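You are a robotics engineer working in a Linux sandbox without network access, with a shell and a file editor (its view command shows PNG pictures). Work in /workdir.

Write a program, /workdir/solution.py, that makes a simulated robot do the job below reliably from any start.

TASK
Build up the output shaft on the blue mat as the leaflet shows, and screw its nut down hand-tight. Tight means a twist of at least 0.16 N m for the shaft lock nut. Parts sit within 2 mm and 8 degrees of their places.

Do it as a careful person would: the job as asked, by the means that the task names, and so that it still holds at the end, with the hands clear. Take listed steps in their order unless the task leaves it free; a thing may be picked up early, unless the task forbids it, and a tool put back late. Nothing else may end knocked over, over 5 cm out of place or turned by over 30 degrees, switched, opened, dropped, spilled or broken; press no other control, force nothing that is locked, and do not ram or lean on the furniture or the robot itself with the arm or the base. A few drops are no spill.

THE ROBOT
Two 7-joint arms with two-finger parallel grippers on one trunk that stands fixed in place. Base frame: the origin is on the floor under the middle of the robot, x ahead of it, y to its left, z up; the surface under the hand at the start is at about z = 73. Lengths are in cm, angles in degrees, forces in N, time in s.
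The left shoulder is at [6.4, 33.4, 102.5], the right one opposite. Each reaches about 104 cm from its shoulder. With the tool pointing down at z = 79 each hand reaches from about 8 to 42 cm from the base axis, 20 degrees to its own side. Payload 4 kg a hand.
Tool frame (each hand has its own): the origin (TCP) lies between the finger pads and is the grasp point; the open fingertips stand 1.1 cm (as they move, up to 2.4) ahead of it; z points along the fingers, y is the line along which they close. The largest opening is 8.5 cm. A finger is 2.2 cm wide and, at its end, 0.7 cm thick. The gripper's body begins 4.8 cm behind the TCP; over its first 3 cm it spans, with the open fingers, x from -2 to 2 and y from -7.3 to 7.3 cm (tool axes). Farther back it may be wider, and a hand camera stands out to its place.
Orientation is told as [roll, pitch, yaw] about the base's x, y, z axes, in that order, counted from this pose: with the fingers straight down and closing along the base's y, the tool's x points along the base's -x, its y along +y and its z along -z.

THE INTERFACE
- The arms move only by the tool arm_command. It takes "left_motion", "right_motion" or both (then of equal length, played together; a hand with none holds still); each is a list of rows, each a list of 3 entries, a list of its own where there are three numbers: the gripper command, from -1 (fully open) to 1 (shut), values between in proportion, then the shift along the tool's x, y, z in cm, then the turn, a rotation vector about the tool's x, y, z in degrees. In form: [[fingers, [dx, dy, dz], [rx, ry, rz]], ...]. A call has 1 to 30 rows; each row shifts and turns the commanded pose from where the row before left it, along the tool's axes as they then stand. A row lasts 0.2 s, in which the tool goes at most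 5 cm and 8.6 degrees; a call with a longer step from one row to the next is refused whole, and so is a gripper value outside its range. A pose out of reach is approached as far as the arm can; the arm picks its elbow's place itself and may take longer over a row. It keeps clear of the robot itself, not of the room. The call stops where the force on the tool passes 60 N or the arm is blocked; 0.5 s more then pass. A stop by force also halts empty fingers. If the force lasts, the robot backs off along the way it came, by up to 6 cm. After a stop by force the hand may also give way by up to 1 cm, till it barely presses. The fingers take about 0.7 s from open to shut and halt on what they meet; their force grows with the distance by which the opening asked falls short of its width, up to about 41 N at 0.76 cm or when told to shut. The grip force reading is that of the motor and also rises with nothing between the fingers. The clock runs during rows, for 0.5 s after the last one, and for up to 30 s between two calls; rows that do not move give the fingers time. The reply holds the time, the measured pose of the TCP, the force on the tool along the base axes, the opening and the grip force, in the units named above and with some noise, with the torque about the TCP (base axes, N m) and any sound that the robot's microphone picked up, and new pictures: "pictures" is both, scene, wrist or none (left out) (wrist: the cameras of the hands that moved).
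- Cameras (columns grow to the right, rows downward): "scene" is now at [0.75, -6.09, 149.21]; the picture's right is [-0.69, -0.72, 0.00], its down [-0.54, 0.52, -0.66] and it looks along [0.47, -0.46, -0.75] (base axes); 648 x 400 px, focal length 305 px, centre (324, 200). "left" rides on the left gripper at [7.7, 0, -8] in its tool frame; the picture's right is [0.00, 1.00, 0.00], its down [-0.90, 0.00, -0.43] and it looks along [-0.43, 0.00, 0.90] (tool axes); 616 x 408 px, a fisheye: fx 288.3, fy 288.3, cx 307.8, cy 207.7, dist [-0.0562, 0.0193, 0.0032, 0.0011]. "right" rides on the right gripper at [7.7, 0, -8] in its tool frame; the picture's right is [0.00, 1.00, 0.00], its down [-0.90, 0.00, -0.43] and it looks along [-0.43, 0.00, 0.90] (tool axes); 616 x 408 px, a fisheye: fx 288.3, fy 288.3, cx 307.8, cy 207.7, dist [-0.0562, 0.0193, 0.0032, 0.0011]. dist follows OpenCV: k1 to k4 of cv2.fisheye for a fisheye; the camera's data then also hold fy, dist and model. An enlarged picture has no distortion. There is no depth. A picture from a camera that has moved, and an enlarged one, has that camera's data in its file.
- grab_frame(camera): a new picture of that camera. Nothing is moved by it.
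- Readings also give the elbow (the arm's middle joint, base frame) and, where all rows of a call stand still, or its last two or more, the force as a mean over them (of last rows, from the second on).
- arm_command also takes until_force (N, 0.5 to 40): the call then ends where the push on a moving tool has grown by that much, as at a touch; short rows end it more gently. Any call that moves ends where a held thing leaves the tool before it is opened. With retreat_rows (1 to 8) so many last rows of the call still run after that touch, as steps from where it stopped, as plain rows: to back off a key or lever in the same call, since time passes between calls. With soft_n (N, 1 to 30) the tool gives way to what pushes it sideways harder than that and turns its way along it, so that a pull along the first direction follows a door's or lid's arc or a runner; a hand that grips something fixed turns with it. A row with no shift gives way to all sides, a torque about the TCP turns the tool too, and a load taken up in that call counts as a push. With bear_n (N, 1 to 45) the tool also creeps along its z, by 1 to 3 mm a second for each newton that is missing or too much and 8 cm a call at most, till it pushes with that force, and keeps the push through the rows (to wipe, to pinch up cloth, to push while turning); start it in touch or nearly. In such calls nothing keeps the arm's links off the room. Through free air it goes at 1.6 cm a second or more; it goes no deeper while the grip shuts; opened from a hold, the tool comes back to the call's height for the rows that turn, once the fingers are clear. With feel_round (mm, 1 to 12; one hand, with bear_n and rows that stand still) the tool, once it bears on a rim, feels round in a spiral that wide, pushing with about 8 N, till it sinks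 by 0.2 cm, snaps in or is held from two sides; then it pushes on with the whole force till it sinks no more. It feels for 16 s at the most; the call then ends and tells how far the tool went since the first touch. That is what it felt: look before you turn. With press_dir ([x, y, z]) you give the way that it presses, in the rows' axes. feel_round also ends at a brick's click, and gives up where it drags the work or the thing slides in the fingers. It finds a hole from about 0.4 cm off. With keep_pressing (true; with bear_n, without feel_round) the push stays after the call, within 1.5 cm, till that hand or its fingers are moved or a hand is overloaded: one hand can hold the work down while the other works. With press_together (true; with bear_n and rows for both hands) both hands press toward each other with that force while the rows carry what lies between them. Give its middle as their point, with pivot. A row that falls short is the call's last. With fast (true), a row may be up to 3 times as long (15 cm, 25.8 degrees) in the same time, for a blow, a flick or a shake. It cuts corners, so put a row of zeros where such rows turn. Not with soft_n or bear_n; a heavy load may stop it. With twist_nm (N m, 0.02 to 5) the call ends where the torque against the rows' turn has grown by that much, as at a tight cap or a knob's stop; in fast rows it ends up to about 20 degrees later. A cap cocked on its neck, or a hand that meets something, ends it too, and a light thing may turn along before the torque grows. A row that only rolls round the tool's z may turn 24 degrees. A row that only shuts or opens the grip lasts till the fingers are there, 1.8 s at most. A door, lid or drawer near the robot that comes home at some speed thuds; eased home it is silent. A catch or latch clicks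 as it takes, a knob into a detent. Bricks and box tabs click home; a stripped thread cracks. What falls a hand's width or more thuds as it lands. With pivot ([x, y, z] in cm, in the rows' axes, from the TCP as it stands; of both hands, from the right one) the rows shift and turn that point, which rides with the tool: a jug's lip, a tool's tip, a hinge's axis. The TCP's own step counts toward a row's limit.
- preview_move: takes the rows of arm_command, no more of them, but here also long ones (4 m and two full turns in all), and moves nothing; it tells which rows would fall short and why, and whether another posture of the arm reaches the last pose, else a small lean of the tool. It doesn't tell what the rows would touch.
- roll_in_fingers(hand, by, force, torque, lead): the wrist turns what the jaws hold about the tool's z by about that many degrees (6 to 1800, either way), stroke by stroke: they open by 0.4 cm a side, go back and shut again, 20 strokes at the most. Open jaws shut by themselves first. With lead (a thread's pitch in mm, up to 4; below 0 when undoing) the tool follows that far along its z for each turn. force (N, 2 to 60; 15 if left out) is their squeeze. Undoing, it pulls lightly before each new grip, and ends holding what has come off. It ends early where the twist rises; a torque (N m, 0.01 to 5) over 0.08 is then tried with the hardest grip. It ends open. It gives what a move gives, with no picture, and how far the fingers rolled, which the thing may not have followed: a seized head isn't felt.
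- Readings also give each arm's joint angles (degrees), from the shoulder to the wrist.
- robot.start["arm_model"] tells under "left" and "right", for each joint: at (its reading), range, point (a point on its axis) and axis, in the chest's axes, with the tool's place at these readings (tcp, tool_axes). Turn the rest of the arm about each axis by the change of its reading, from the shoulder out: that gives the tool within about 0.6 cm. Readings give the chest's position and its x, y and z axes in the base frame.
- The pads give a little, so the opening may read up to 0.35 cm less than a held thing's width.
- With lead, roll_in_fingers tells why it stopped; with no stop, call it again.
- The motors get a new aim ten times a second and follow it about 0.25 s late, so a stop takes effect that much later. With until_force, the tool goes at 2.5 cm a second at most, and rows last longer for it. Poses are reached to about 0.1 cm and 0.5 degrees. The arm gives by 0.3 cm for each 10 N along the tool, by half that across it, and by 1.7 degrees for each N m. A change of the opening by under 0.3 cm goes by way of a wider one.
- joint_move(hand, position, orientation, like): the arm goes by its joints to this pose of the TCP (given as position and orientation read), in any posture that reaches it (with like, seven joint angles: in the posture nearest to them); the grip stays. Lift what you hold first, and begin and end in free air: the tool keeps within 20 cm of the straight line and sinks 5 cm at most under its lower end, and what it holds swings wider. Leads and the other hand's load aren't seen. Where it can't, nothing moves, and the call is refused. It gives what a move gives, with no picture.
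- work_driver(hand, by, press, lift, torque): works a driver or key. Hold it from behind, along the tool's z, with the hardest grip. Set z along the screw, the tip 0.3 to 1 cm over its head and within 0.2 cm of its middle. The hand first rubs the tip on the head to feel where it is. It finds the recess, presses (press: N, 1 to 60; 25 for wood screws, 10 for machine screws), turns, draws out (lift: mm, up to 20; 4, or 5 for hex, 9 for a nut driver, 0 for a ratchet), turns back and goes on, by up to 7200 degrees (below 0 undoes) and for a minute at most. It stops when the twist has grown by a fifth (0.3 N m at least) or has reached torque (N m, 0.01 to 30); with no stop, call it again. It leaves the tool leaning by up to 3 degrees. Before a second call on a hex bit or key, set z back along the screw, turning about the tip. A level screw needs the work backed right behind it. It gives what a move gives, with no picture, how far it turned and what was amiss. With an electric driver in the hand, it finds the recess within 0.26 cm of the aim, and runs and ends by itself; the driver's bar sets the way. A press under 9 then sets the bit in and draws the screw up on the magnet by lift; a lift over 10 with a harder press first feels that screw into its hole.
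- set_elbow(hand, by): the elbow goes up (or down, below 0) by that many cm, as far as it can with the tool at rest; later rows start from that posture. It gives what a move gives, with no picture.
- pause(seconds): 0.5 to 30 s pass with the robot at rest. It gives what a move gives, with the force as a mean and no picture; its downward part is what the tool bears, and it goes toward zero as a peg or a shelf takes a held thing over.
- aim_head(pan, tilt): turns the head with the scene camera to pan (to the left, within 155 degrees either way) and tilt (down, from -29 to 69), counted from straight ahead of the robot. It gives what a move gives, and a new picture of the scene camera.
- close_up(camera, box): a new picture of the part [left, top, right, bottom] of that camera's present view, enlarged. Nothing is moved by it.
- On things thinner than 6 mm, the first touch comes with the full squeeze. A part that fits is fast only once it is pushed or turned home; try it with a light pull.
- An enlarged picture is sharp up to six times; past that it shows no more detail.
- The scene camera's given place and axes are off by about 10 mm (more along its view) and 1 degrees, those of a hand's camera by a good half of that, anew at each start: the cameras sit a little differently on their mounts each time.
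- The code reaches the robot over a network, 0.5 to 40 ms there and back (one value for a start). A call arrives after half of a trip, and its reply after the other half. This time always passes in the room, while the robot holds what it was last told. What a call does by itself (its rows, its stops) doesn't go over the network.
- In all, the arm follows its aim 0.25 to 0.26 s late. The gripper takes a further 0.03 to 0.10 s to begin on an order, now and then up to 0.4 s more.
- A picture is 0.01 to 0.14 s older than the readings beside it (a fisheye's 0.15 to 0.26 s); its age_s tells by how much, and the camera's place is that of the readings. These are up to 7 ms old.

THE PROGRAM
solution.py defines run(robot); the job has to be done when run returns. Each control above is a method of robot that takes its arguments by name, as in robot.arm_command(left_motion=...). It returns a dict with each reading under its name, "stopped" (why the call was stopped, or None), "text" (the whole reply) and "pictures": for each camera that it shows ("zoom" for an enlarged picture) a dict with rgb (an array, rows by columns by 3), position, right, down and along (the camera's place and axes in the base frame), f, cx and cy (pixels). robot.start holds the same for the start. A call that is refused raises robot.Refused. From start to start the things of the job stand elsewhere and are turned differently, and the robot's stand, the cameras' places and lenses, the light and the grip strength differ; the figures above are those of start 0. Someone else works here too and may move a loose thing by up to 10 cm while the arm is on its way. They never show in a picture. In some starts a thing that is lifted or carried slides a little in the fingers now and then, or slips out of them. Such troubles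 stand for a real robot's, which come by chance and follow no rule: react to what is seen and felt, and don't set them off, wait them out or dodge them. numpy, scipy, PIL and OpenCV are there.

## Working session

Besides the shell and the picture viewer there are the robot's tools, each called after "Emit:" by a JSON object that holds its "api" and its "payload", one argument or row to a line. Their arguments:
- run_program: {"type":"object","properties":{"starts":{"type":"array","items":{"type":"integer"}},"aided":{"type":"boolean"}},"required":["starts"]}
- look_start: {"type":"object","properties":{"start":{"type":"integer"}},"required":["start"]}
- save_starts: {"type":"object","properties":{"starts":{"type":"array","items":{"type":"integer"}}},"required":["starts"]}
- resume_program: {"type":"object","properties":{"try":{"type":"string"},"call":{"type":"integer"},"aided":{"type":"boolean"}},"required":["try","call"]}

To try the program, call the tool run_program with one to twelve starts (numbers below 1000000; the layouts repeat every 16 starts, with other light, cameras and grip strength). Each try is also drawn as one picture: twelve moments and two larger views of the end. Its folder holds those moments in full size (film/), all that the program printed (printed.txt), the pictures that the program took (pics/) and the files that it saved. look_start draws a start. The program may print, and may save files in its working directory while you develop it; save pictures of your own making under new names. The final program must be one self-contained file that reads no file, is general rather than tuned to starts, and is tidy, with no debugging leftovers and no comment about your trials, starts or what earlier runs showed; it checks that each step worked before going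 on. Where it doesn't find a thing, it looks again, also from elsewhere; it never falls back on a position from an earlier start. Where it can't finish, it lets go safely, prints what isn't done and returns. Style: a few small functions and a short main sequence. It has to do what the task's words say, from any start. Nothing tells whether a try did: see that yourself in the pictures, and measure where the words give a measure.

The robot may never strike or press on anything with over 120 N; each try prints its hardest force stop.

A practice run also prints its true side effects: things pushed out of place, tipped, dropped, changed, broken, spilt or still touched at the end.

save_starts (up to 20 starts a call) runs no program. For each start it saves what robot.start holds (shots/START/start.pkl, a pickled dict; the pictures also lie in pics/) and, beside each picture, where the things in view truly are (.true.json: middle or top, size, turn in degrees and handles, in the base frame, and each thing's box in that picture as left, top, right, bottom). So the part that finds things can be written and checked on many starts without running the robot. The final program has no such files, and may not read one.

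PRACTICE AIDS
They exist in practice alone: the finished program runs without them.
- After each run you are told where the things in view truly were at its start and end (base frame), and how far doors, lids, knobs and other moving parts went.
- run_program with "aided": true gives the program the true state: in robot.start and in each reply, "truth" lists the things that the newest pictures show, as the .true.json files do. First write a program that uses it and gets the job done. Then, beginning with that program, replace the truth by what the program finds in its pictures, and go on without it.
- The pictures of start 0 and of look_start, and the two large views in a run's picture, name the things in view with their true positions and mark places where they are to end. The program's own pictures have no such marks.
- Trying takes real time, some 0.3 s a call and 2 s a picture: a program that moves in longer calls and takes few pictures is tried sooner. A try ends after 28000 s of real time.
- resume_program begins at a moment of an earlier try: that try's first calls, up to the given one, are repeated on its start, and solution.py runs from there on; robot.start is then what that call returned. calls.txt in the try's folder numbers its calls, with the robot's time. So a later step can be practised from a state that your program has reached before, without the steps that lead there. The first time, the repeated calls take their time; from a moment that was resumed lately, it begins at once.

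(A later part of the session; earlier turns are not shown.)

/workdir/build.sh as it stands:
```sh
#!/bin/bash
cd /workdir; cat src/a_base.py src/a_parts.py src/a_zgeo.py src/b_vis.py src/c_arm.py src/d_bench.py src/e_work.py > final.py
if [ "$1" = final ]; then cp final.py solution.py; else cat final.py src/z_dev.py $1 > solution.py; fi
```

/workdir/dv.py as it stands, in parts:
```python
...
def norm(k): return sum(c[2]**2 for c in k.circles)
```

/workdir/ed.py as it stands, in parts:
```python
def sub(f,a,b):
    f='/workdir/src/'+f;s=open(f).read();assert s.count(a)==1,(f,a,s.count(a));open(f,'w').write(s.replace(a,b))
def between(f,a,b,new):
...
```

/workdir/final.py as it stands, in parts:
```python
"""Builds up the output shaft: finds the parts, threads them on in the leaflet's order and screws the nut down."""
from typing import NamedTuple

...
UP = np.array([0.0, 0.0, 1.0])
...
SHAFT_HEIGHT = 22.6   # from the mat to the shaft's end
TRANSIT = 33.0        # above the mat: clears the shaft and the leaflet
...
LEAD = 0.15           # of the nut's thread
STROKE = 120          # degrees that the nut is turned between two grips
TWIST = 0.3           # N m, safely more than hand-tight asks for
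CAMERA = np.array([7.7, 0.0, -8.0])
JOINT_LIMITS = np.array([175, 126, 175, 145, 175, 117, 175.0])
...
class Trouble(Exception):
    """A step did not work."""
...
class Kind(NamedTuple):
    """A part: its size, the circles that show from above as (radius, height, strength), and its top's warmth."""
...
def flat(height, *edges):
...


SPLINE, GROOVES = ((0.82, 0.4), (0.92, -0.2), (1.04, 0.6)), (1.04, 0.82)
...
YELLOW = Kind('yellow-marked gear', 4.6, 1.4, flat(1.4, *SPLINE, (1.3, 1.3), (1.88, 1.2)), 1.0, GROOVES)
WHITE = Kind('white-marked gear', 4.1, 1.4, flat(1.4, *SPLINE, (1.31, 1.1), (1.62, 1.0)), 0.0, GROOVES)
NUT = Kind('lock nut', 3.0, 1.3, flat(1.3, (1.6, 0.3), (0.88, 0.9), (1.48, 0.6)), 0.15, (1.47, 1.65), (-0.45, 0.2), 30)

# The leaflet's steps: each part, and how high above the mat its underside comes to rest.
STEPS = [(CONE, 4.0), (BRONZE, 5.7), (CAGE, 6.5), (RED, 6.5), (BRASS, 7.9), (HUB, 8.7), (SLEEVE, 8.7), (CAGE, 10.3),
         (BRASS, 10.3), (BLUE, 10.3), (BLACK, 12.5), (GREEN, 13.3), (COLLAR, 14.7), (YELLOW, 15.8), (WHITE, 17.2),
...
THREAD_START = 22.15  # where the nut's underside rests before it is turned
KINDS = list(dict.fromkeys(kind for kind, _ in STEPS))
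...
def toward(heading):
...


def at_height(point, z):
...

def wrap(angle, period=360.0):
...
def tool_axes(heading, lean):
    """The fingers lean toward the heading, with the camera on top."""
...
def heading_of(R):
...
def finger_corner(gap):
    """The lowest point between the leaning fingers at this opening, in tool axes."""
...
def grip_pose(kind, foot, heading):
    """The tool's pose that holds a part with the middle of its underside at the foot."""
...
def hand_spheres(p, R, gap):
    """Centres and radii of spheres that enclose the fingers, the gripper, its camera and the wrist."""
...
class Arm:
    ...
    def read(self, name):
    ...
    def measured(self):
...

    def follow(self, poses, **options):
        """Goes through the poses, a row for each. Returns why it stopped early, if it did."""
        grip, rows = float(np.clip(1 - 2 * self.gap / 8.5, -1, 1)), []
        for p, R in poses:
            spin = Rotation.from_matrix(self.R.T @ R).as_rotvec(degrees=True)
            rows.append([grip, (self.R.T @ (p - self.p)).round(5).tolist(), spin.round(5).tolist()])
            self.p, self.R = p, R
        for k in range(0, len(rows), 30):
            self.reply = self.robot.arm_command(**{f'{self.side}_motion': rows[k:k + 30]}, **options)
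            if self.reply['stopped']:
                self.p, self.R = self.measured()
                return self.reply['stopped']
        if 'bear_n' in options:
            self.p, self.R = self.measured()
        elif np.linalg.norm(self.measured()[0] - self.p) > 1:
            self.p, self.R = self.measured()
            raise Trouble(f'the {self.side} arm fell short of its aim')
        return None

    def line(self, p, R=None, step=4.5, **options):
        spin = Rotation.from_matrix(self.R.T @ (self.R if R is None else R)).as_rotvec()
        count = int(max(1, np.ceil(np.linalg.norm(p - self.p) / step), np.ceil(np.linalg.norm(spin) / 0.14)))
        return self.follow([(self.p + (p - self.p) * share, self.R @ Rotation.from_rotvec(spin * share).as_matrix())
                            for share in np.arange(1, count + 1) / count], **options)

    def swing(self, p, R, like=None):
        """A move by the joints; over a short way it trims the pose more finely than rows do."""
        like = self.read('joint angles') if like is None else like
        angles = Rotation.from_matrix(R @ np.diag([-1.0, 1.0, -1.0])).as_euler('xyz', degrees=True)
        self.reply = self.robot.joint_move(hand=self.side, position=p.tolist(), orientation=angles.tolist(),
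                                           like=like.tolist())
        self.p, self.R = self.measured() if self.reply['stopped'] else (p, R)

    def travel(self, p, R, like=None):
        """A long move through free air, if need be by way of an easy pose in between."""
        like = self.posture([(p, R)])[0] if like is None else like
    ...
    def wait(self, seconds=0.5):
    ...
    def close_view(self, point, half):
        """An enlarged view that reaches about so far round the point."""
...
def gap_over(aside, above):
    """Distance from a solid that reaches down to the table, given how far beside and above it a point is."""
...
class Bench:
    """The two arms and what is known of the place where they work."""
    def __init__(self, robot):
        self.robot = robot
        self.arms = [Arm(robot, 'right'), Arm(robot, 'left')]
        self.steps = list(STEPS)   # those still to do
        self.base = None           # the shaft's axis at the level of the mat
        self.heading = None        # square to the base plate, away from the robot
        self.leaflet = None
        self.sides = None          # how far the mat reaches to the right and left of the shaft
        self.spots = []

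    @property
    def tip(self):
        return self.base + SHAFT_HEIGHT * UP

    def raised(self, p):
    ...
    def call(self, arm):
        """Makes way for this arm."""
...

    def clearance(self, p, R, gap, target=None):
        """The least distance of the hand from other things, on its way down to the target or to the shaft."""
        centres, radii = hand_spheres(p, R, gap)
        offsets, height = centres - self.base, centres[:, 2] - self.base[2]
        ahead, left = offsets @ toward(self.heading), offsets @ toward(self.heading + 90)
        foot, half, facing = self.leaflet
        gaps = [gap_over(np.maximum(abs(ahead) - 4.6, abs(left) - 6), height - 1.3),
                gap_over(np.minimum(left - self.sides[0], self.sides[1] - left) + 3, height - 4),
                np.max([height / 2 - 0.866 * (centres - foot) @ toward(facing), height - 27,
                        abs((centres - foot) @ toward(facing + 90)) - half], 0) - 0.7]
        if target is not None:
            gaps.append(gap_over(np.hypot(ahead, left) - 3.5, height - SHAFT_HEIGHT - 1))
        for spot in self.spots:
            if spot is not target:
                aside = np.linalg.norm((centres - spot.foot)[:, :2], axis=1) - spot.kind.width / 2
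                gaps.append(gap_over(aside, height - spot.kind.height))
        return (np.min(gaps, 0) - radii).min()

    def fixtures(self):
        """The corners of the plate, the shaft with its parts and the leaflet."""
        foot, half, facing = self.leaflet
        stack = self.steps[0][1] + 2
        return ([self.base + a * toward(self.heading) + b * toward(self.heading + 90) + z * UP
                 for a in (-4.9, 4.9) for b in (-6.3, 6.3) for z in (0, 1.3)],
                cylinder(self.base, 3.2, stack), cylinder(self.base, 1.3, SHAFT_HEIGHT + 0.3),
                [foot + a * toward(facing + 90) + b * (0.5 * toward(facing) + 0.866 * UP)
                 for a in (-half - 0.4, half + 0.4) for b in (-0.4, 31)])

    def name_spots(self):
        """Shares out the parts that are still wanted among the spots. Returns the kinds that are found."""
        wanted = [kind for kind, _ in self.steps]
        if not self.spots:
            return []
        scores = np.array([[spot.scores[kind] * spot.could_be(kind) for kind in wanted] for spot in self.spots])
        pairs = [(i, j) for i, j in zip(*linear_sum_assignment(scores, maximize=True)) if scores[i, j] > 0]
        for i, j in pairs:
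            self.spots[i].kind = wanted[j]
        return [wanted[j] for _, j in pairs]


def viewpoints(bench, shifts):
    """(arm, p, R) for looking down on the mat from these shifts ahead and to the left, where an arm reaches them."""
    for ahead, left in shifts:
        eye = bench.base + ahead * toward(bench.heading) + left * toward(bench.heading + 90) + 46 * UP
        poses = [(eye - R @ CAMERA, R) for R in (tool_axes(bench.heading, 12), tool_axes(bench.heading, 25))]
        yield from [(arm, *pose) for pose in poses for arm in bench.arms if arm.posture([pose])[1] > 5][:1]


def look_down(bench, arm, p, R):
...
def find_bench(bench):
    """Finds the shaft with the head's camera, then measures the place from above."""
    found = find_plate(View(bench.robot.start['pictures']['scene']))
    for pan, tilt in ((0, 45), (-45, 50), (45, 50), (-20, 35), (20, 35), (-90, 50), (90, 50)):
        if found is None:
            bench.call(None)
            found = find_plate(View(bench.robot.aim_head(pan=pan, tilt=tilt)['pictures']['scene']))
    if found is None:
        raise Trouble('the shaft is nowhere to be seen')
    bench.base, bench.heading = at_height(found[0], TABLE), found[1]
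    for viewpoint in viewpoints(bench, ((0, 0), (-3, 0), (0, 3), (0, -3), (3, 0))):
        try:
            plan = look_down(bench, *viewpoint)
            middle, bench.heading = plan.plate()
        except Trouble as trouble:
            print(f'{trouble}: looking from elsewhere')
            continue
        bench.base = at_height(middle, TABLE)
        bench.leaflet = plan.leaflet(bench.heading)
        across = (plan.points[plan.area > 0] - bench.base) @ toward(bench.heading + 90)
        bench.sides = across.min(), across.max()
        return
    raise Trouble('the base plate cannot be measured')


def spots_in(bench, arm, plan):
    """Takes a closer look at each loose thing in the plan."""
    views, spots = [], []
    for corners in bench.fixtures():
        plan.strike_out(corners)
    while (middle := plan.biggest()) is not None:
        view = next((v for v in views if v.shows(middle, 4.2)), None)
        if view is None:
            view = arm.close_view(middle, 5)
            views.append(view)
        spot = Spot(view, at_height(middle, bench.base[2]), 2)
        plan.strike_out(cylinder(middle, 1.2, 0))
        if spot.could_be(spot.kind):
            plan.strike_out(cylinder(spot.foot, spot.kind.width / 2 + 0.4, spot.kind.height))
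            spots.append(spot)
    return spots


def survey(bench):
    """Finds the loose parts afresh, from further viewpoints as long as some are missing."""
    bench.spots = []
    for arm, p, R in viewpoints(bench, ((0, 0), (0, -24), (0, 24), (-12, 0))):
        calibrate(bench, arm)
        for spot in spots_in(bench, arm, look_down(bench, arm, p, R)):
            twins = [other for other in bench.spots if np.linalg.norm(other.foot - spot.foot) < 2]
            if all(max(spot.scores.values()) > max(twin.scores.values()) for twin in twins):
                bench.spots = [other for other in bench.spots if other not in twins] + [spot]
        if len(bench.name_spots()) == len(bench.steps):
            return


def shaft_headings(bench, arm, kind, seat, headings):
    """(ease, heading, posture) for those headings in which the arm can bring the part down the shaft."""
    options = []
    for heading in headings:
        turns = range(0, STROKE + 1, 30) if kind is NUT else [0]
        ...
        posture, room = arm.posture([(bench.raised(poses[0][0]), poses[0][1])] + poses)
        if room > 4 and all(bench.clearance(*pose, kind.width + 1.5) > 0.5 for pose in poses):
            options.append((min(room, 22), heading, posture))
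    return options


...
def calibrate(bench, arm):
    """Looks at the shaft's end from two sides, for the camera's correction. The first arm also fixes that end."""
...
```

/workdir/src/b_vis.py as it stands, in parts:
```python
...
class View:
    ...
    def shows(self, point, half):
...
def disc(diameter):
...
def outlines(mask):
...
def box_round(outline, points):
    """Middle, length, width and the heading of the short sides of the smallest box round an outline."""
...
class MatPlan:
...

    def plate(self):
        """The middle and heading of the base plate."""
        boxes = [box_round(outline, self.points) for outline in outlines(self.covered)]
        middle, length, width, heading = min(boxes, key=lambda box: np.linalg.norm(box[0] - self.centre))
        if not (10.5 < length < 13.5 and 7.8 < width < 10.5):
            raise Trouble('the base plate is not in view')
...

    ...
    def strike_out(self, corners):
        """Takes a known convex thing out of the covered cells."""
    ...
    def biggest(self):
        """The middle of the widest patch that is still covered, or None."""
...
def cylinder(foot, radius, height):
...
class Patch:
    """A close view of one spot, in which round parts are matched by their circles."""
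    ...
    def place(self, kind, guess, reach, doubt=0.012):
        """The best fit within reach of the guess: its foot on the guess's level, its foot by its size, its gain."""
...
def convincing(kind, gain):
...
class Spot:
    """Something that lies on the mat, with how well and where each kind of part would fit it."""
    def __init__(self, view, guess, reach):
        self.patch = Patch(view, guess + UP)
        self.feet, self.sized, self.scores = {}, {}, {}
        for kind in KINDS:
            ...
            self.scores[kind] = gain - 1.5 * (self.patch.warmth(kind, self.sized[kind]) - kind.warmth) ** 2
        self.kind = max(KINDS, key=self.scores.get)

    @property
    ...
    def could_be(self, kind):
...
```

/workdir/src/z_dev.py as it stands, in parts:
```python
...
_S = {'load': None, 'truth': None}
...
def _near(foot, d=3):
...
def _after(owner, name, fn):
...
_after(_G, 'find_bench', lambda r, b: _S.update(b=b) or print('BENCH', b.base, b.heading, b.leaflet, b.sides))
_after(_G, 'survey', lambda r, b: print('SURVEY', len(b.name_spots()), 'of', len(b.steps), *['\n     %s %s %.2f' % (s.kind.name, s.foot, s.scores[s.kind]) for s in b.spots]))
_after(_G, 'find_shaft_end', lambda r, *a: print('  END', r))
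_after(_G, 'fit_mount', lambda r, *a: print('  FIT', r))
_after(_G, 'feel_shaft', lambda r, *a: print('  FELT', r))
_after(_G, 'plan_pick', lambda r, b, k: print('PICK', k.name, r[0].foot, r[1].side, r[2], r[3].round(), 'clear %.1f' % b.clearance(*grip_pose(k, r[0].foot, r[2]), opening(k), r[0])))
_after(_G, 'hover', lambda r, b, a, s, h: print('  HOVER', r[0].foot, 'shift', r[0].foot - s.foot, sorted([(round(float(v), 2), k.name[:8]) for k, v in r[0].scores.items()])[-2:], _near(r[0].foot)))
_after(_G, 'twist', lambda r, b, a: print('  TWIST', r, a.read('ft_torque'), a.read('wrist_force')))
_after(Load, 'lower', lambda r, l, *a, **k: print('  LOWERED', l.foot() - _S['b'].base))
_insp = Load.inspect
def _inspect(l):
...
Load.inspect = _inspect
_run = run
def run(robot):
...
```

```bash
cd /workdir && cat > /tmp/e2.py <<'EOF'
import sys; sys.path.insert(0,'/workdir')
from ed import *
sub('a_base.py',"CAMERA = np","ATTEMPTS = 8          # at any one step\nCAMERA = np")
sub('a_parts.py',"WHITE = Kind('white-marked gear', 4.1, 1.4, flat(1.4, *SPLINE, (1.31, 1.1), (1.62, 1.0)), 0.0, GROOVES)",
 "WHITE = Kind('white-marked gear', 4.1, 1.4, flat(1.4, *SPLINE, (1.76, 0.35), (1.92, -0.35), (1.31, 0.9), (1.62, 0.6)),\n             0.0, GROOVES)")
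sub('a_parts.py',"\n# The leaflet's steps","STRAY = Kind('fallen part', 3.5, 3.0, (), lean=70)\n\n# The leaflet's steps")
sub('b_vis.py',"        boxes = [box_round(outline, self.points) for outline in outlines(self.covered)]\n        middle, length, width, heading = min(boxes, key=lambda box: np.linalg.norm(box[0] - self.centre))\n",
"        middle, length, width, heading = self.box_near(self.centre, 4)\n")
sub('b_vis.py',"    def plate(self):",'''    def box_near(self, point, least):
        """The box round the nearest covered patch, without what is narrower than the least width."""
        wide = cv2.morphologyEx(self.covered, cv2.MORPH_OPEN, disc(least / self.CELL))
        return min((box_round(outline, self.points) for outline in outlines(wide)),
                   key=lambda box: np.linalg.norm(box[0] - point), default=(point, 0, 0, 0))

    def plate(self):''')
sub('b_vis.py',"self.feet, self.sized, self.scores = {}, {}, {}","self.feet, self.sized, self.scores = {STRAY: guess}, {}, {}")
sub('b_vis.py',"        self.kind = max(KINDS, key=self.scores.get)\n","        best = max(KINDS, key=self.scores.get)\n        self.kind = best if self.could_be(best) else STRAY\n")
# arms
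between('c_arm.py','    def follow(self','    def line(self','''    def follow(self, poses, **guards):
        """Goes through the poses, a row for each. Returns whether a guard stopped it; any other stop is trouble."""
        grip, rows = float(np.clip(1 - 2 * self.gap / 8.5, -1, 1)), []
        for p, R in poses:
            spin = Rotation.from_matrix(self.R.T @ R).as_rotvec(degrees=True)
            rows.append([grip, (self.R.T @ (p - self.p)).round(5).tolist(), spin.round(5).tolist()])
            self.p, self.R = p, R
        aim, stopped = self.p, False
        for k in range(0, len(rows), 30):
            self.reply = self.robot.arm_command(**{f'{self.side}_motion': rows[k:k + 30]}, **guards)
            if self.reply['stopped'] or 'bear_n' in guards:
                stopped = True
                break
        if stopped or np.linalg.norm(self.measured()[0] - aim) > 1:
            self.p, self.R = self.measured()
            if not (stopped and guards):
                raise Trouble(f"the {self.side} arm fell short of its aim ({self.reply['stopped'] or 'out of reach'})")
        return stopped

''')
sub('c_arm.py',"step=4.5, **options):","step=4.5, **guards):")
sub('c_arm.py',"count + 1) / count], **options)","count + 1) / count], **guards)")
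sub('c_arm.py',"""        self.p, self.R = self.measured() if self.reply['stopped'] else (p, R)
""","""        self.p, self.R = self.measured() if self.reply['stopped'] else (p, R)
        if self.reply['stopped']:
            raise Trouble(f"the {self.side} arm fell short of its aim ({self.reply['stopped']})")
""")
sub('c_arm.py',"""        if self.reply['stopped']:
            raise Trouble(f"the {self.side} arm was stopped: {self.reply['stopped']}")
""","")
# bench
sub('d_bench.py',"""        self.sides = None          # how far the mat reaches to the right and left of the shaft
        self.spots = []
""","""        self.sides = None          # how far the mat reaches to the right and left of the shaft
        self.front = None          # and toward the robot
        self.spots = []            # the loose things on the mat
        self.load = None           # the part that a hand has taken
        self.at_shaft = False      # whether the next part has come so near the shaft that it may be on it
        self.tried = []            # the headings in which that part has been approached
""")
between('d_bench.py','    def clearance(self','    def fixtures(','''    def place(self, ahead, left):
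        return self.base + ahead * toward(self.heading) + left * toward(self.heading + 90)

    def distances(self, points, target=None, shaft=True):
        """How far each point is from the nearest thing other than the target."""
        offsets, height = points - self.base, points[:, 2] - self.base[2]
        ahead, left = offsets @ toward(self.heading), offsets @ toward(self.heading + 90)
        foot, half, facing = self.leaflet
        gaps = [gap_over(np.maximum(abs(ahead) - 4.6, abs(left) - 6), height - 1.3),
                gap_over(np.minimum(left - self.sides[0], self.sides[1] - left) + 3, height - 4),
                np.max([height / 2 - 0.866 * (points - foot) @ toward(facing), height - 27,
                        abs((points - foot) @ toward(facing + 90)) - half], 0) - 0.7]
        if shaft:
            gaps.append(gap_over(np.hypot(ahead, left) - 3.5, height - SHAFT_HEIGHT - 1))
        for spot in self.spots:
            if spot is not target:
                aside = np.linalg.norm((points - spot.foot)[:, :2], axis=1) - spot.kind.width / 2
                gaps.append(gap_over(aside, height - spot.kind.height))
        return np.min(gaps, 0)

    def clearance(self, p, R, gap, target=None, shaft=True):
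        """The least distance of the hand from other things on its way down to this pose."""
        centres, radii = hand_spheres(p, R, gap)
        return (self.distances(centres, target, shaft) - radii).min()

''')
sub('d_bench.py',"""        return ([self.base + a * toward(self.heading) + b * toward(self.heading + 90) + z * UP
                 for a in (-4.9, 4.9) for b in (-6.3, 6.3) for z in (0, 1.3)],""",
"""        return ([self.place(a, b) + z * UP for a in (-4.9, 4.9) for b in (-6.3, 6.3) for z in (0, 1.3)],""")
between('d_bench.py','    def name_spots(self','def viewpoints(','''    def name_spots(self):
        """Shares out the parts that are still wanted among the spots. Returns the kinds that are found."""
        wanted = [kind for kind, _ in self.steps]
        if not self.spots:
            return []
        scores = np.array([[spot.scores[kind] * spot.could_be(kind) for kind in wanted] for spot in self.spots])
        names = {i: wanted[j] for i, j in zip(*linear_sum_assignment(scores, maximize=True)) if scores[i, j] > 0}
        for i, spot in enumerate(self.spots):
            spot.kind = names.get(i, STRAY)
        return list(names.values())


''')
sub('d_bench.py',"eye = bench.base + ahead * toward(bench.heading) + left * toward(bench.heading + 90) + 46 * UP","eye = bench.place(ahead, left) + 46 * UP")
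sub('d_bench.py',"""        across = (plan.points[plan.area > 0] - bench.base) @ toward(bench.heading + 90)
        bench.sides = across.min(), across.max()
""","""        mat = plan.points[plan.area > 0] - bench.base
        across = mat @ toward(bench.heading + 90)
        bench.sides, bench.front = (across.min(), across.max()), (mat @ toward(bench.heading)).min()
""")
between('d_bench.py','def spots_in(','def shaft_headings(','''def spots_in(bench, arm, plan):
    """Takes a closer look at each loose thing in the plan."""
    views, spots = [], []
    for corners in bench.fixtures():
        plan.strike_out(corners)
    while (middle := plan.biggest()) is not None and len(spots) < 40:
        view = next((v for v in views if v.shows(middle, 4.2)), None)
        if view is None:
            view = arm.close_view(middle, 5)
            views.append(view)
        spot = Spot(view, at_height(middle, bench.base[2]), 2)
        plan.strike_out(cylinder(middle, 1.2, 0))
        plan.strike_out(cylinder(spot.foot, spot.kind.width / 2 + 0.4, spot.kind.height))
        spots.append(spot)
    return spots


def survey(bench):
    """Finds the loose parts afresh, from further viewpoints as long as some are missing."""
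    bench.spots = []
    for arm, p, R in viewpoints(bench, ((0, 0), (0, -24), (0, 24), (-12, 0))):
        calibrate(bench, arm)
        for spot in spots_in(bench, arm, look_down(bench, arm, p, R)):
            twins = [other for other in bench.spots if np.linalg.norm(other.foot - spot.foot) < 2]
            if all(max(spot.scores.values()) > max(twin.scores.values()) for twin in twins):
                bench.spots = [other for other in bench.spots if other not in twins] + [spot]
        if len(bench.name_spots()) == len(bench.steps):
            bench.spots = [spot for spot in bench.spots if spot.kind is not STRAY]
            return


''')
sub('d_bench.py',"bench.clearance(*pose, kind.width + 1.5) > 0.5","bench.clearance(*pose, kind.width + 1.5, shaft=False) > 0.5")
EOF
python3 /tmp/e2.py && cat > src/e_work.py <<'EOF'
# ---------------------------------------------------------------- taking and laying down

class Load:
    """A part in the fingers."""

    def __init__(self, arm, kind, foot, bias=0.0):
        p, R = arm.measured()
        self.arm, self.kind = arm, kind
        self.offset = R.T @ (foot - p)   # of the middle of its underside, in tool axes
        self.phase = 0.0                 # of its grooves or flats, from the tool's heading
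        self.bias = bias                 # how much too high it looks by its size

    def foot(self):
        p, R = self.arm.measured()
        return p + R @ self.offset

    def pose(self, foot, heading):
        R = tool_axes(heading, self.kind.lean)
        return foot - R @ self.offset, R

    def held(self):
        return self.arm.gap == 0 and abs(self.arm.read('finger_gap') - self.kind.width) < 0.5

    def check(self):
        if not self.held():
            raise Trouble(f'the {self.kind.name} is not in the fingers')

    def inspect(self):
        """Looks how the part sits in the fingers now."""
        self.check()
        kind, foot = self.kind, self.foot()
        patch = Patch(self.arm.close_view(foot + kind.height * UP, 4.2), foot + UP)
        foot, sized, gain = patch.place(kind, foot, 0.9, doubt=0.048)
        if not convincing(kind, gain) or abs(sized[2] - self.bias - foot[2]) > 0.3:
            raise Trouble(f'the {kind.name} sits badly in the fingers')
        p, R = self.arm.measured()
        self.offset = R.T @ (foot - p)
        if kind.sixfold:
            self.phase = patch.phase(kind, sized) - heading_of(R)

    def lower(self, z, step, force=8):
        return self.arm.line(self.arm.p + (z - self.foot()[2]) * UP, step=step, until_force=force)


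def opening(kind):
    return min(kind.width + 1.2, 8.5)


def spline_headings(bench, phase):
    """The tool headings that bring grooves of this phase in the hand into line with the shaft's splines."""
    return bench.heading + 90 - phase + np.arange(0, 360, 60)


def plan_pick(bench, kind):
    """The spot, arm, heading and posture that give the most room for taking such a part to the shaft."""
    options = []
    for arm, spot in ((arm, spot) for arm in bench.arms for spot in bench.spots if spot.kind is kind):
        at_shaft, phase = shaft_headings(bench, arm, kind, bench.steps[0][1], range(0, 360, 5)), spot.phase
        for heading in phase + np.arange(30, 390, 60) if kind is NUT else range(0, 360, 10):
            p, R = grip_pose(kind, spot.foot, heading)
            posture, room = arm.posture([(bench.raised(p), R), (p, R)])
            eases = [ease for ease, there, _ in at_shaft if kind.sixfold is not GROOVES
                     or abs(wrap(spline_headings(bench, phase - heading) - there)).min() < 3]
            clear = bench.clearance(p, R, opening(kind), spot)
            if room > 3 and clear > 0 and eases:
                effort = (6 * arm.parked + 4 * (not arm.calibrated) + abs(posture - arm.read('joint angles')).max() / 50
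                          + 8 * sum(abs(wrap(heading - tried)) < 25 for tried in bench.tried))
                options.append((10 * min(clear, 1.5) + min(room, max(eases), 20) - effort, spot, arm, heading, posture))
    if not options:
        raise Trouble(f'the {kind.name} cannot be reached')
    return max(options, key=lambda option: option[0])[1:]


def hover(bench, arm, spot, heading):
    """Comes close over the part and finds it afresh from there. Returns it, with the heading to grip it in."""
    kind = spot.kind
    arm.gap = opening(kind)
    for _ in range(3):
        p, R = grip_pose(kind, spot.foot, heading)
        arm.line(p + 4 * UP, R)
        arm.swing(p + 4 * UP, R)
        seen = Spot(arm.close_view(spot.foot + UP, 4.7), at_height(spot.foot, bench.base[2]), 1.5)
        bench.spots[bench.spots.index(spot)] = seen
        if seen.kind is STRAY:
            raise Trouble(f'the {kind.name} is no longer where it was')
        if not seen.could_be(kind) or seen.scores[kind] < seen.scores[seen.kind] - 0.4:
            seen.scores[kind] = 0
            return seen, heading
        seen.kind = kind
        if kind is NUT:
            heading += wrap(seen.phase + 30 - heading, 60)
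        shift, spot = np.linalg.norm(seen.foot - spot.foot), seen
        if bench.clearance(*grip_pose(kind, spot.foot, heading), opening(kind), spot) < -0.2:
            raise Trouble(f'there is no room beside the {kind.name}')
        if shift < 0.6:
            return spot, heading
    raise Trouble(f'the {kind.name} does not keep still')


def approach(bench, kind):
    """Brings a hand over a part that proves from close by to be of this kind."""
    for _ in range(3):
        if kind not in bench.name_spots():
            survey(bench)
        if kind not in bench.name_spots():
            turn_over(bench, *find_stray(bench, kind))
            continue
        spot, arm, heading, posture = plan_pick(bench, kind)
        bench.tried.append(heading)
        calibrate(bench, arm)
        bench.call(arm)
        p, R = grip_pose(kind, spot.foot, heading)
        arm.travel(bench.raised(p), R, posture)
        spot, heading = hover(bench, arm, spot, heading)
        if spot.kind is kind:
            return arm, spot, heading
        arm.line(bench.raised(arm.p))
    raise Trouble(f'the {kind.name} is not found upright')


def grasp(arm, p, R, above):
    """Goes gently down to this pose from so far above it, and shuts the fingers."""
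    arm.line(p + above * UP, R)
    if arm.line(p + 0.15 * UP, step=0.5, until_force=6):
        raise Trouble('the fingers met something on their way down')
    arm.swing(p, R)
    arm.grip(0)


def pick(bench, kind):
    """Takes such a part from the mat."""
    arm, spot, heading = approach(bench, kind)
    grasp(arm, *grip_pose(kind, spot.foot, heading), 3)
    bench.spots.remove(spot)
    bench.load = Load(arm, kind, spot.foot, spot.sized[kind][2] - spot.foot[2])
    bench.load.check()
    arm.line(arm.p + 4 * UP, step=1.5)
    arm.swing(arm.p, arm.R)
    bench.load.inspect()


def let_go(bench):
    arm, kind = bench.load.arm, bench.load.kind
    arm.grip(min(kind.width + 1.5, 8.5))
    bench.load = None
    arm.line(bench.raised(arm.p))


def free_place(bench, load):
    """A pose in which the held part lies well apart from all else on the mat, and the posture for it."""
    feet = np.array([bench.place(ahead, left) for ahead in np.arange(bench.front + 7, 9, 2)
                     for left in np.arange(bench.sides[0] + 9, bench.sides[1] - 9, 2)])
    spaces = bench.distances(feet)
    for k in np.argsort(0.02 * np.linalg.norm(feet - load.arm.p, axis=1) - np.minimum(spaces, 8)):
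        poses = [load.pose(feet[k], heading) for heading in range(0, 360, 15)]
        options = [(*load.arm.posture([(bench.raised(p), R), (p, R)]), p, R) for p, R in poses
                   if bench.clearance(p + load.kind.height / 2 * UP, R, load.kind.width + 1.5) > 1]
        posture, room, p, R = max(options, key=lambda option: option[1], default=(None, 0, None, None))
        if room > 8 and spaces[k] > load.kind.width / 2 + 1:
            return p, R, posture
    raise Trouble(f'there is no free place for the {load.kind.name}')


def set_down(bench):
    """Lays the held part on the mat."""
    load = bench.load
    p, R, posture = free_place(bench, load)
    load.arm.line(bench.raised(load.arm.p), step=1.5)
    load.arm.travel(bench.raised(p), R, posture)
    load.arm.line(p + 5 * UP, step=3)
    load.lower(bench.base[2] - 0.5, 0.25, force=4)
    let_go(bench)
    bench.spots = []


def find_stray(bench, kind):
    """Looks from straight above at what lies on the mat unnamed. Returns the box round the first that may be a part."""
    for stray in [spot for spot in bench.spots if spot.kind is STRAY][:4]:
        offset = stray.foot - bench.base
        for viewpoint in viewpoints(bench, [(offset @ toward(bench.heading), offset @ toward(bench.heading + 90))]):
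            plan = look_down(bench, *viewpoint)
            for corners in bench.fixtures() + [cylinder(spot.foot, spot.kind.width / 2 + 0.2, spot.kind.height)
                                               for spot in bench.spots if spot.kind is not STRAY]:
                plan.strike_out(corners)
            middle, length, width, heading = plan.box_near(stray.foot, 0.9)
            if np.linalg.norm(middle - stray.foot) < 5 and 2.3 < length < 7:
                bench.spots = [spot for spot in bench.spots
                               if spot.kind is not STRAY or np.linalg.norm(spot.foot - middle) > 6]
                return at_height(middle, bench.base[2]), length, width, heading
    raise Trouble(f'the {kind.name} is nowhere to be seen')


def turn_over(bench, middle, length, width, heading):
    """Grips a fallen part across its width and lays it down tipped so far that it falls on its other face."""
    on_edge, gap = width < 0.85 * length, min(length + 1.8, 8.5)
    options = []
    for arm, lean, way in product(bench.arms, (-45, -30, -15, 0), heading + np.arange(0, 360, 180 if on_edge else 15)):
        R = tool_axes(way, lean)
        p = middle + (0.7 if on_edge else 0.2) * UP - R @ (finger_corner(length) * [-1, 1, 1])
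        posture, room = arm.posture([(bench.raised(p), R), (p, R)])
        clear = bench.clearance(p, R, gap)
        if room > 3 and clear > -0.3:
            options.append((10 * min(clear, 1) + min(room, 15) - lean - 5 * arm.parked, arm, p, R, posture))
    if not options:
        raise Trouble('a fallen part cannot be reached')
    _, arm, p, R, posture = max(options, key=lambda option: option[0])
    bench.call(arm)
    arm.travel(bench.raised(p), R, posture)
    arm.gap = gap
    grasp(arm, p, R, 6.5)
    if arm.read('finger_gap') < 0.6:
        raise Trouble('the fingers missed a fallen part')
    bench.load = Load(arm, STRAY._replace(width=float(arm.read('finger_gap'))), middle + UP)
    set_down(bench)


# ---------------------------------------------------------------- work at the shaft

def carry(bench, load, seat):
    """Brings the part just over the shaft's end, with its grooves in line with the splines."""
    arm, kind = load.arm, load.kind
    arm.line(bench.raised(arm.p), step=1.5)
    headings = spline_headings(bench, load.phase) if kind.sixfold is GROOVES else range(0, 360, 5)
    options = shaft_headings(bench, arm, kind, seat, headings)
    if not options:
        raise Trouble(f'the {kind.name} cannot be brought to the shaft as it is held')
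    _, heading, posture = max(options, key=lambda o: o[0] - abs(o[2] - arm.read('joint angles')).max() / 30)
    p, R = load.pose(bench.tip + 1.2 * UP, heading)
    bench.at_shaft = True
    arm.travel(bench.raised(p), R, posture)
    arm.line(p + 0.7 * UP)
    arm.swing(p, R)
    load.inspect()
    if kind.sixfold is GROOVES:
        heading += wrap(spline_headings(bench, load.phase)[0] - heading, 60)
    arm.swing(*load.pose(bench.tip + 0.5 * UP, heading))


def slide_down(load, z):
    """Lowers the part along the shaft to its seat, feeling round wherever it catches."""
    arm = load.arm
    for tries in range(5):
        if tries:
            arm.follow([(arm.p, arm.R)] * 3, bear_n=10, feel_round=2, press_dir=(-UP @ arm.R).tolist())
        if load.foot()[2] < z + 1.5 or not load.lower(z + 1.2, 0.5):
            load.lower(z - 0.5, 0.2)
        load.check()
        if load.foot()[2] < z + 0.15:
            return
    raise Trouble(f'the {load.kind.name} does not go down to its seat')


def feel_part(bench, kind, seat):
    """Presses on a part that may be loose on the shaft. Returns the arm, and the part's foot if it is there."""
    options = [(ease - 6 * arm.parked, arm, heading, posture) for arm in bench.arms
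               for ease, heading, posture in shaft_headings(bench, arm, kind, seat, range(0, 360, 10))]
    if not options:
        raise Trouble('the shaft cannot be reached')
    _, arm, heading, posture = max(options, key=lambda option: option[0])
    gap, R = max(2.3, 2 * min(kind.circles)[0] + 0.15), tool_axes(heading, kind.lean)
    p = bench.tip + 2.5 * UP - R @ finger_corner(gap)
    bench.call(arm)
    arm.travel(bench.raised(p), R, posture)
    arm.gap = gap
    arm.line(p + 0.5 * UP)
    arm.swing(p, R)
    touched = arm.line(p - (SHAFT_HEIGHT + 3 - seat - kind.height) * UP, step=0.3, until_force=10)
    p, R = arm.measured()
    arm.line(arm.p + UP)
    return arm, at_height(bench.base, (p + R @ finger_corner(gap))[2] - kind.height) if touched else None


def retake(bench, kind, seat):
    """Grips the part again if it is on the shaft but not yet in place. Returns whether it is in place."""
    arm, foot = feel_part(bench, kind, seat)
    seated = foot is not None and foot[2] < bench.base[2] + seat + 0.15 and kind is not NUT
    if foot is None or seated:
        bench.at_shaft = False
        arm.line(bench.raised(arm.p))
        return seated
    arm.grip(kind.width + 1.5)
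    grasp(arm, *grip_pose(kind, foot, heading_of(arm.R)), kind.height + 0.5)
    bench.load = Load(arm, kind, foot)
    bench.load.check()
    if kind is not NUT:
        if arm.line(arm.p + (bench.tip[2] + 1.2 - foot[2]) * UP, step=0.5, until_force=20):
            raise Trouble(f'the {kind.name} sticks on the shaft')
        bench.at_shaft = False
        set_down(bench)
    return False


def turn_about_shaft(bench, load, z, angle, lead, step, **guards):
    """Turns the hand about the shaft's axis, clockwise from above, with the nut's underside at first at height z."""
    start = heading_of(load.arm.R)
    turns = np.linspace(0, angle, int(np.ceil(abs(angle) / step)) + 1)[1:]
    return load.arm.follow([load.pose(at_height(bench.tip, z - lead * turn / 360), start - turn) for turn in turns],
                           **guards)


def twist(bench, arm):
    """The clockwise twist that the hand puts on the shaft."""
    arm.wait(1)
    lever = (arm.read('position') - bench.tip) / 100
    return (arm.read('ft_torque') + np.cross(lever, arm.read('wrist_force')))[2]


def screw_down(bench, load, seat):
    """Sets the nut on the thread and turns it, stroke by stroke, until it is tight."""
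    arm = load.arm
    if load.foot()[2] > bench.tip[2]:
        load.lower(bench.base[2] + THREAD_START - 0.4, 0.15, force=4)
    z = load.foot()[2]
    if z > bench.base[2] + THREAD_START + 0.25:
        raise Trouble('the nut does not sit on the thread')
    while z > seat - 0.25:
        load.check()
        start = heading_of(arm.R)
        stopped = turn_about_shaft(bench, load, z, STROKE, LEAD, 8 if z > seat + 0.2 else 2, twist_nm=TWIST)
        turned = wrap(start - heading_of(arm.R))
        z -= LEAD * turned / 360
        if stopped and z < seat + 0.25 and twist(bench, arm) > 0.2:
            return
        arm.grip(opening(NUT) + 0.2)
        turn_about_shaft(bench, load, z, -60 * max(1, round(turned / 60)), 0, 8)
        arm.grip(0)
    raise Trouble('the nut does not become tight')


# ---------------------------------------------------------------- the job

def install(bench):
    """Puts the next part in its place."""
    kind, seat = bench.steps[0]
    if not (bench.at_shaft and retake(bench, kind, seat)):
        if bench.load is None:
            pick(bench, kind)
            carry(bench, bench.load, seat)
        if kind is NUT:
            screw_down(bench, bench.load, bench.base[2] + seat)
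        else:
            slide_down(bench.load, bench.base[2] + seat)
        let_go(bench)
    bench.steps, bench.tried, bench.at_shaft = bench.steps[1:], [], False


def recover(bench):
    """Empties the hands and raises them, after a step has gone wrong."""
    load = bench.load
    if load and load.held() and not (bench.at_shaft and load.foot()[2] < bench.tip[2]):
        bench.at_shaft = False
        set_down(bench)
    for arm in bench.arms:
        if bench.base is not None and arm.p[2] < bench.base[2] + TRANSIT - 3:
            if arm.gap == 0:
                arm.grip(opening(load.kind) if load else min(arm.read('finger_gap') + 2, 8.5))
            arm.line(bench.raised(arm.p))
    bench.load, bench.spots = None, []


def persist(bench, step):
    """Does the step, starting it afresh whenever it goes wrong. Returns whether it worked."""
    for attempt in range(ATTEMPTS):
        try:
            if attempt:
                recover(bench)
            step(bench)
            return True
        except (Trouble, bench.robot.Refused) as trouble:
            print(trouble)
    return False


def stand_clear(bench):
    recover(bench)
    bench.call(None)


def run(robot):
    bench = Bench(robot)
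    going = persist(bench, find_bench)
    while going and bench.steps:
        going = persist(bench, install)
    persist(bench, stand_clear)
    if bench.steps:
        print('Not done:', ', '.join(kind.name for kind, _ in bench.steps))
    else:
        print('The shaft is built up and its nut is tight.')
EOF
python3 - <<'EOF'
import sys; sys.path.insert(0,'/workdir')
from ed import *
sub('a_base.py','from typing','from itertools import product\nfrom typing')
sub('d_bench.py',"""        return ([self.place(a, b) + z * UP for a in (-4.9, 4.9) for b in (-6.3, 6.3) for z in (0, 1.3)],""","""        return [[self.place(a, b) + z * UP for a in (-4.9, 4.9) for b in (-6.3, 6.3) for z in (0, 1.3)],""")
sub('d_bench.py',"for b in (-0.4, 31)])","for b in (-0.4, 31)]]")
between('z_dev.py',"_after(_G, 'survey'","_after(_G, 'find_shaft_end'","""_after(_G, 'survey', lambda r, b: print('SURVEY', len(b.name_spots()), 'of', len(b.steps), *['\\n     %s %s %.2f' % (s.kind.name, s.foot, s.scores.get(s.kind, max(s.scores.values()))) for s in b.spots]))
_after(_G, 'find_stray', lambda r, *a: print('STRAY', r, _near(r[0], 5)))
_after(_G, 'free_place', lambda r, *a: print('FREE', r[0], heading_of(r[1]), r[2]))
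_after(_G, 'feel_part', lambda r, b, k, s: print('FEEL', k.name, s, r[1] is not None and r[1] - b.base))
""")
between('z_dev.py',"_insp = Load.inspect","_run = run","""_insp = Load.inspect; _place = Patch.place
def _pl(s, *a, **k):
    _S['place'] = _place(s, *a, **k); return _S['place']
Patch.place = _pl
def _inspect(l):
    f0 = l.foot(); l.check()
    try: _insp(l)
    finally: print('  INSPECT', l.foot(), 'shift', l.foot() - f0, 'phase %.1f' % wrap(l.phase + heading_of(l.arm.R), 60), 'gain %.2f dz %.2f' % (_S['place'][2] / sum(c[2] ** 2 for c in l.kind.circles), _S['place'][1][2] - l.bias - f0[2]), 'mid z %.2f' % (l.foot()[2] + l.kind.height / 2), _near(l.foot()))
Load.inspect = _inspect
""")
EOF
./build.sh && python3 -m pyflakes final.py 2>&1 | head; python3 -c "exec(open('solution.py').read())"
```

```text
python3.13: No module named pyflakes
```

Emit:
{"api": "run_program", "payload": {
  "starts": [8,3],
  "aided": true
}}

```text
start 8: the program ran to its end; ended at 774 s after 538 calls; force stops 0; side effects: none; picture: runs/023_start8/film.png
truly, at the start (base frame, cm): shaft bearing cone middle [66.0, 18.8, 73.8], turned -116.0 degrees; bronze thrust ring middle [69.2, -31.3, 73.4], turned -74.0 degrees; needle cage middle [53.7, 26.4, 74.1], turned 69.0 degrees; red-marked gear middle [58.6, 1.2, 74.1], turned -156.0 degrees; brass synchro ring middle [56.9, -22.8, 73.4], turned 56.0 degrees; dark synchro hub middle [58.3, 18.3, 73.8], turned -133.0 degrees; grooved shift sleeve middle [67.6, -15.9, 73.8], turned 166.0 degrees; needle cage middle [76.1, -26.9, 74.1], turned -132.0 degrees; brass synchro ring middle [75.0, 27.1, 73.4], turned -111.0 degrees; blue-marked gear middle [56.0, -12.3, 74.1], turned 49.0 degrees; wide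 black distance ring middle [73.2, 17.6, 73.4], turned 96.0 degrees; green-marked gear middle [66.0, -24.3, 73.7], turned 3.0 degrees; bright distance collar middle [76.5, -35.2, 73.5], turned -159.0 degrees; yellow-marked gear middle [56.0, 9.4, 73.7], turned 2.0 degrees; white-marked gear middle [63.9, 27.9, 73.7], turned 98.0 degrees; shaft bearing cone middle [75.8, -14.1, 73.8], turned 154.0 degrees
truly, at the end (base frame, cm): shaft bearing cone middle [69.5, -2.0, 77.8], turned -138.0 degrees; bronze thrust ring middle [69.2, -31.3, 73.4], turned -74.0 degrees; needle cage middle [69.6, -2.0, 80.6], turned 38.0 degrees; red-marked gear middle [69.2, 13.0, 74.8], turned -140.0 degrees; brass synchro ring middle [56.9, -22.8, 73.4], turned 56.0 degrees; dark synchro hub middle [58.3, 18.3, 73.8], turned -133.0 degrees; grooved shift sleeve middle [67.6, -15.9, 73.8], turned 166.0 degrees; needle cage middle [76.1, -26.9, 74.1], turned -132.0 degrees; brass synchro ring middle [75.0, 27.1, 73.4], turned -111.0 degrees; blue-marked gear middle [56.0, -12.3, 74.1], turned 49.0 degrees; wide black distance ring middle [73.2, 17.6, 73.4], turned 96.0 degrees; green-marked gear middle [66.0, -24.3, 73.7], turned 3.0 degrees; bright distance collar middle [76.5, -35.2, 73.5], turned -159.0 degrees; yellow-marked gear middle [56.0, 9.4, 73.7], turned 2.0 degrees; white-marked gear middle [63.9, 27.9, 73.7], turned 98.0 degrees; shaft bearing cone middle [75.8, -14.1, 73.8], turned 154.0 degrees
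3, 0, 94, 3]  
   #490 716.8 jointr  p [63.69, -1.95, 109.6] F [-0.1, 0.7, -0.4] T [0.02, -0.04, -0.02] gap 8.54 q [31, 45, -2, 32, 8, 94, -31]  
   #506 729.6 jointr  p [63.7, -26.03, 109.61] F [0.0, 0.4, 0.1] T [-0.03, 0.04, 0.01] gap 8.54 q [7, 29, -1, 60, 2, 79, -8]  
   #519 741.1 jointr  p [39.92, -55.01, 114.99] F [-0.4, -0.1, 0.2] T [-0.05, 0.04, 0.02] gap 8.54 q [-32, 12, 1, 73, 0, 94, 3]  
   #520 744.5 jointl  p [63.64, 21.98, 109.63] F [0.1, 0.2, -0.2] T [-0.01, 0.0, 0.02] gap 7.25 q [11, 30, -1, 58, 3, 80, -13]  
   #521 745.6 arm_cl  p [63.65, 22.07, 109.63] F [-1.3, -0.7, -0.5] T [0.01, 0.01, -0.04] gap 8.52 q [11, 30, -1, 58, 3, 80, -12]  
SURVEY 15 of 15 
     brass synchro ring [74.95 27.06 73.02] 2.21 
     yellow-marked gear [55.97  9.35 73.02] 3.89 
     white-marked gear [63.79 27.92 73.02] 2.76 
     black distance ring [73.17 17.66 73.02] 2.88 
     lock nut [71.7   9.88 73.02] 1.36 
     shift sleeve [ 67.55 -15.92  73.02] 3.58 
     green-marked gear [ 65.92 -24.32  73.02] 2.74 
     brass synchro ring [ 56.85 -22.79  73.02] 2.25 
     bronze thrust ring [ 69.08 -31.34  73.02] 3.47 
     blue-marked gear [ 55.9  -12.37  73.02] 4.47 
     needle cage [ 76.04 -26.88  73.02] 2.97 
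     bright distance collar [ 76.47 -35.2   73.02] 3.03 
     red-marked gear [69.06 13.04 73.02] 1.67 
     bearing cone [ 75.68 -14.04  73.02] 2.87 
     dark synchro hub [58.31 18.22 73.02] 1.07
PICK red-marked gear [69.06 13.04 73.02] left 320 [ 41.  33.  56. 100. -94.  55. 100.] clear 0.1
   #533 761.8 jointl  p [68.34, 13.7, 106.03] F [0.2, 0.5, -0.6] T [0.01, 0.0, -0.03] gap 8.52 q [40, 30, 53, 101, -92, 53, 100]  
   #534 764.3 arm_cl  p [68.31, 13.54, 79.16] F [-0.1, -0.9, -0.2] T [-0.01, 0.02, -0.02] gap 7.24 q [31, 62, 41, 110, -132, 66, 138]  
   #535 765.0 jointl  p [68.35, 13.64, 79.17] F [-0.2, -0.1, 0.2] T [0.04, 0.02, 0.0] gap 7.24 q [31, 62, 41, 110, -132, 67, 138]  
the red-marked gear is no longer where it was
   #537 767.9 arm_cl  p [68.35, 13.66, 105.92] F [-0.1, 0.3, 0.4] T [0.02, 0.01, -0.03] gap 7.24 q [39, 30, 52, 101, -92, 52, 101]  
   #538 773.5 jointl  p [39.99, 54.98, 114.86] F [0.4, 1.3, 0.3] T [-0.04, 0.01, -0.03] gap 7.24 q [-32, 12, 2, 73, 0, 94, 3]  
Not done: red-marked gear, brass synchro ring, dark synchro hub, shift sleeve, needle cage, brass synchro ring, blue-marked gear, black distance ring, green-marked gear, bright distance collar, yellow-marked gear, white-marked gear, bearing cone, bronze thrust ring, lock nut

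start 3: the program ran to its end; ended at 1129 s after 613 calls; force stops 0; side effects: none; picture: runs/023_start3/film.png
truly, at the start (base frame, cm): shaft bearing cone middle [62.1, -33.7, 73.8], turned -163.0 degrees; bronze thrust ring middle [23.1, -69.6, 73.4], turned -175.0 degrees; needle cage middle [60.2, -19.7, 74.1], turned 8.0 degrees; red-marked gear middle [57.3, -41.1, 74.1], turned 133.0 degrees; brass synchro ring middle [26.2, -55.6, 73.4], turned -7.0 degrees; dark synchro hub middle [52.4, -25.3, 73.8], turned 161.0 degrees; grooved shift sleeve middle [38.2, -57.6, 73.8], turned 115.0 degrees; needle cage middle [37.2, -70.8, 74.1], turned -164.0 degrees; brass synchro ring middle [75.2, -34.0, 73.4], turned -171.0 degrees; blue-marked gear middle [36.8, -44.0, 74.1], turned 21.0 degrees; wide black distance ring middle [68.6, -38.7, 73.4], turned 50.0 degrees; green-marked gear middle [32.2, -65.3, 73.7], turned -6.0 degrees; bright distance collar middle [40.4, -81.1, 73.5], turned 125.0 degrees; yellow-marked gear middle [45.8, -39.2, 73.7], turned -42.0 degrees; white-marked gear middle [67.8, -26.6, 73.7], turned 5.0 degrees; shaft bearing cone middle [45.1, -64.2, 73.8], turned 96.0 degrees
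truly, at the end (base frame, cm): shaft bearing cone middle [47.7, -50.5, 77.8], turned 161.0 degrees; bronze thrust ring middle [47.7, -50.6, 93.7], turned -113.0 degrees; needle cage middle [47.7, -50.5, 80.6], turned -32.0 degrees; red-marked gear middle [47.7, -50.5, 80.6], turned 118.0 degrees; brass synchro ring middle [47.8, -50.6, 81.3], turned 25.0 degrees; dark synchro hub middle [47.7, -50.6, 82.5], turned 105.0 degrees; grooved shift sleeve middle [47.8, -50.6, 82.5], turned 125.0 degrees; needle cage middle [47.8, -50.6, 84.4], turned -147.0 degrees; brass synchro ring middle [47.8, -50.6, 83.7], turned 95.0 degrees; blue-marked gear middle [47.7, -50.6, 84.4], turned 43.0 degrees; wide black distance ring middle [47.7, -50.6, 85.9], turned 49.0 degrees; green-marked gear middle [47.7, -50.6, 87.0], turned -15.0 degrees; yellow-marked gear middle [47.7, -50.5, 89.5], turned -75.0 degrees; white-marked gear middle [47.7, -50.5, 90.9], turned -15.0 degrees; shaft bearing cone middle [47.8, -50.6, 92.5], turned 145.0 degrees; shaft lock nut middle [47.7, -50.6, 94.9], turned 25.0 degrees
ulder); short by 2.8 cm and 0.0 degrees)']
the right arm fell short of its aim (out of reach)
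   #607 1125.2 arm_cr  p [47.41, -49.77, 100.45] F [0.4, 0.3, -0.6] T [0.01, 0.0, -0.04] gap 4.55 q [-40, 54, -70, 64, 49, 117, 176]  ['right hand out of reach, approached as far as the arm can: row 1 (row 1: joint 6, 7 at its end (1 is at the shoulder); short by 2.6 cm and 0.0 degrees)']
the right arm fell short of its aim (out of reach)
   #608 1125.9 arm_cr  p [47.27, -49.64, 100.78] F [0.2, -0.4, -0.5] T [0.02, -0.01, 0.0] gap 4.54 q [-40, 54, -70, 64, 49, 118, 176]  ['right hand out of reach, approached as far as the arm can: row 1 (row 1: joint 6, 7 at its end (1 is at the shoulder); short by 2.4 cm and 0.0 degrees)']
the right arm fell short of its aim (out of reach)
   #609 1126.6 arm_cr  p [47.22, -49.55, 101.19] F [0.5, -0.2, 0.5] T [0.0, -0.01, -0.02] gap 4.53 q [-40, 54, -70, 64, 49, 118, 175]  ['right hand out of reach, approached as far as the arm can: row 1 (row 1: joint 6, 7 at its end (1 is at the shoulder); short by 2.2 cm and 0.0 degrees)']
the right arm fell short of its aim (out of reach)
   #610 1127.3 arm_cr  p [47.17, -49.5, 101.48] F [0.1, 0.1, 0.1] T [-0.01, 0.01, 0.0] gap 4.53 q [-40, 53, -70, 64, 49, 118, 175]  ['right hand out of reach, approached as far as the arm can: row 1 (row 1: joint 6, 7 at its end (1 is at the shoulder); short by 2.1 cm and 0.0 degrees)']
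the right arm fell short of its aim (out of reach)
   #611 1128.0 arm_cr  p [47.08, -49.43, 101.82] F [-0.1, 0.3, 0.3] T [-0.02, 0.01, 0.01] gap 4.53 q [-40, 52, -70, 65, 48, 118, 175]  ['right hand out of reach, approached as far as the arm can: row 1 (row 1: joint 6, 7 at its end (1 is at the shoulder); short by 4.2 cm and 0.0 degrees)']
the right arm fell short of its aim (out of reach)
   #612 1128.8 arm_cr  p [46.99, -49.36, 102.12] F [0.3, -0.4, -0.1] T [-0.01, 0.02, 0.0] gap 4.53 q [-40, 52, -70, 64, 48, 118, 175]  ['right hand out of reach, approached as far as the arm can: row 1 (row 1: joint 6, 7 at its end (1 is at the shoulder); short by 3.8 cm and 0.0 degrees)']
the right arm fell short of its aim (out of reach)
   #613 1129.5 arm_cr  p [46.86, -49.33, 102.56] F [0.4, 0.3, -0.5] T [0.0, 0.0, 0.03] gap 4.53 q [-40, 51, -69, 64, 47, 118, 175]  ['right hand out of reach, approached as far as the arm can: row 1 (row 1: joint 6, 7 at its end (1 is at the shoulder); short by 3.4 cm and 0.0 degrees)']
the right arm fell short of its aim (out of reach)
Not done: lock nut
```

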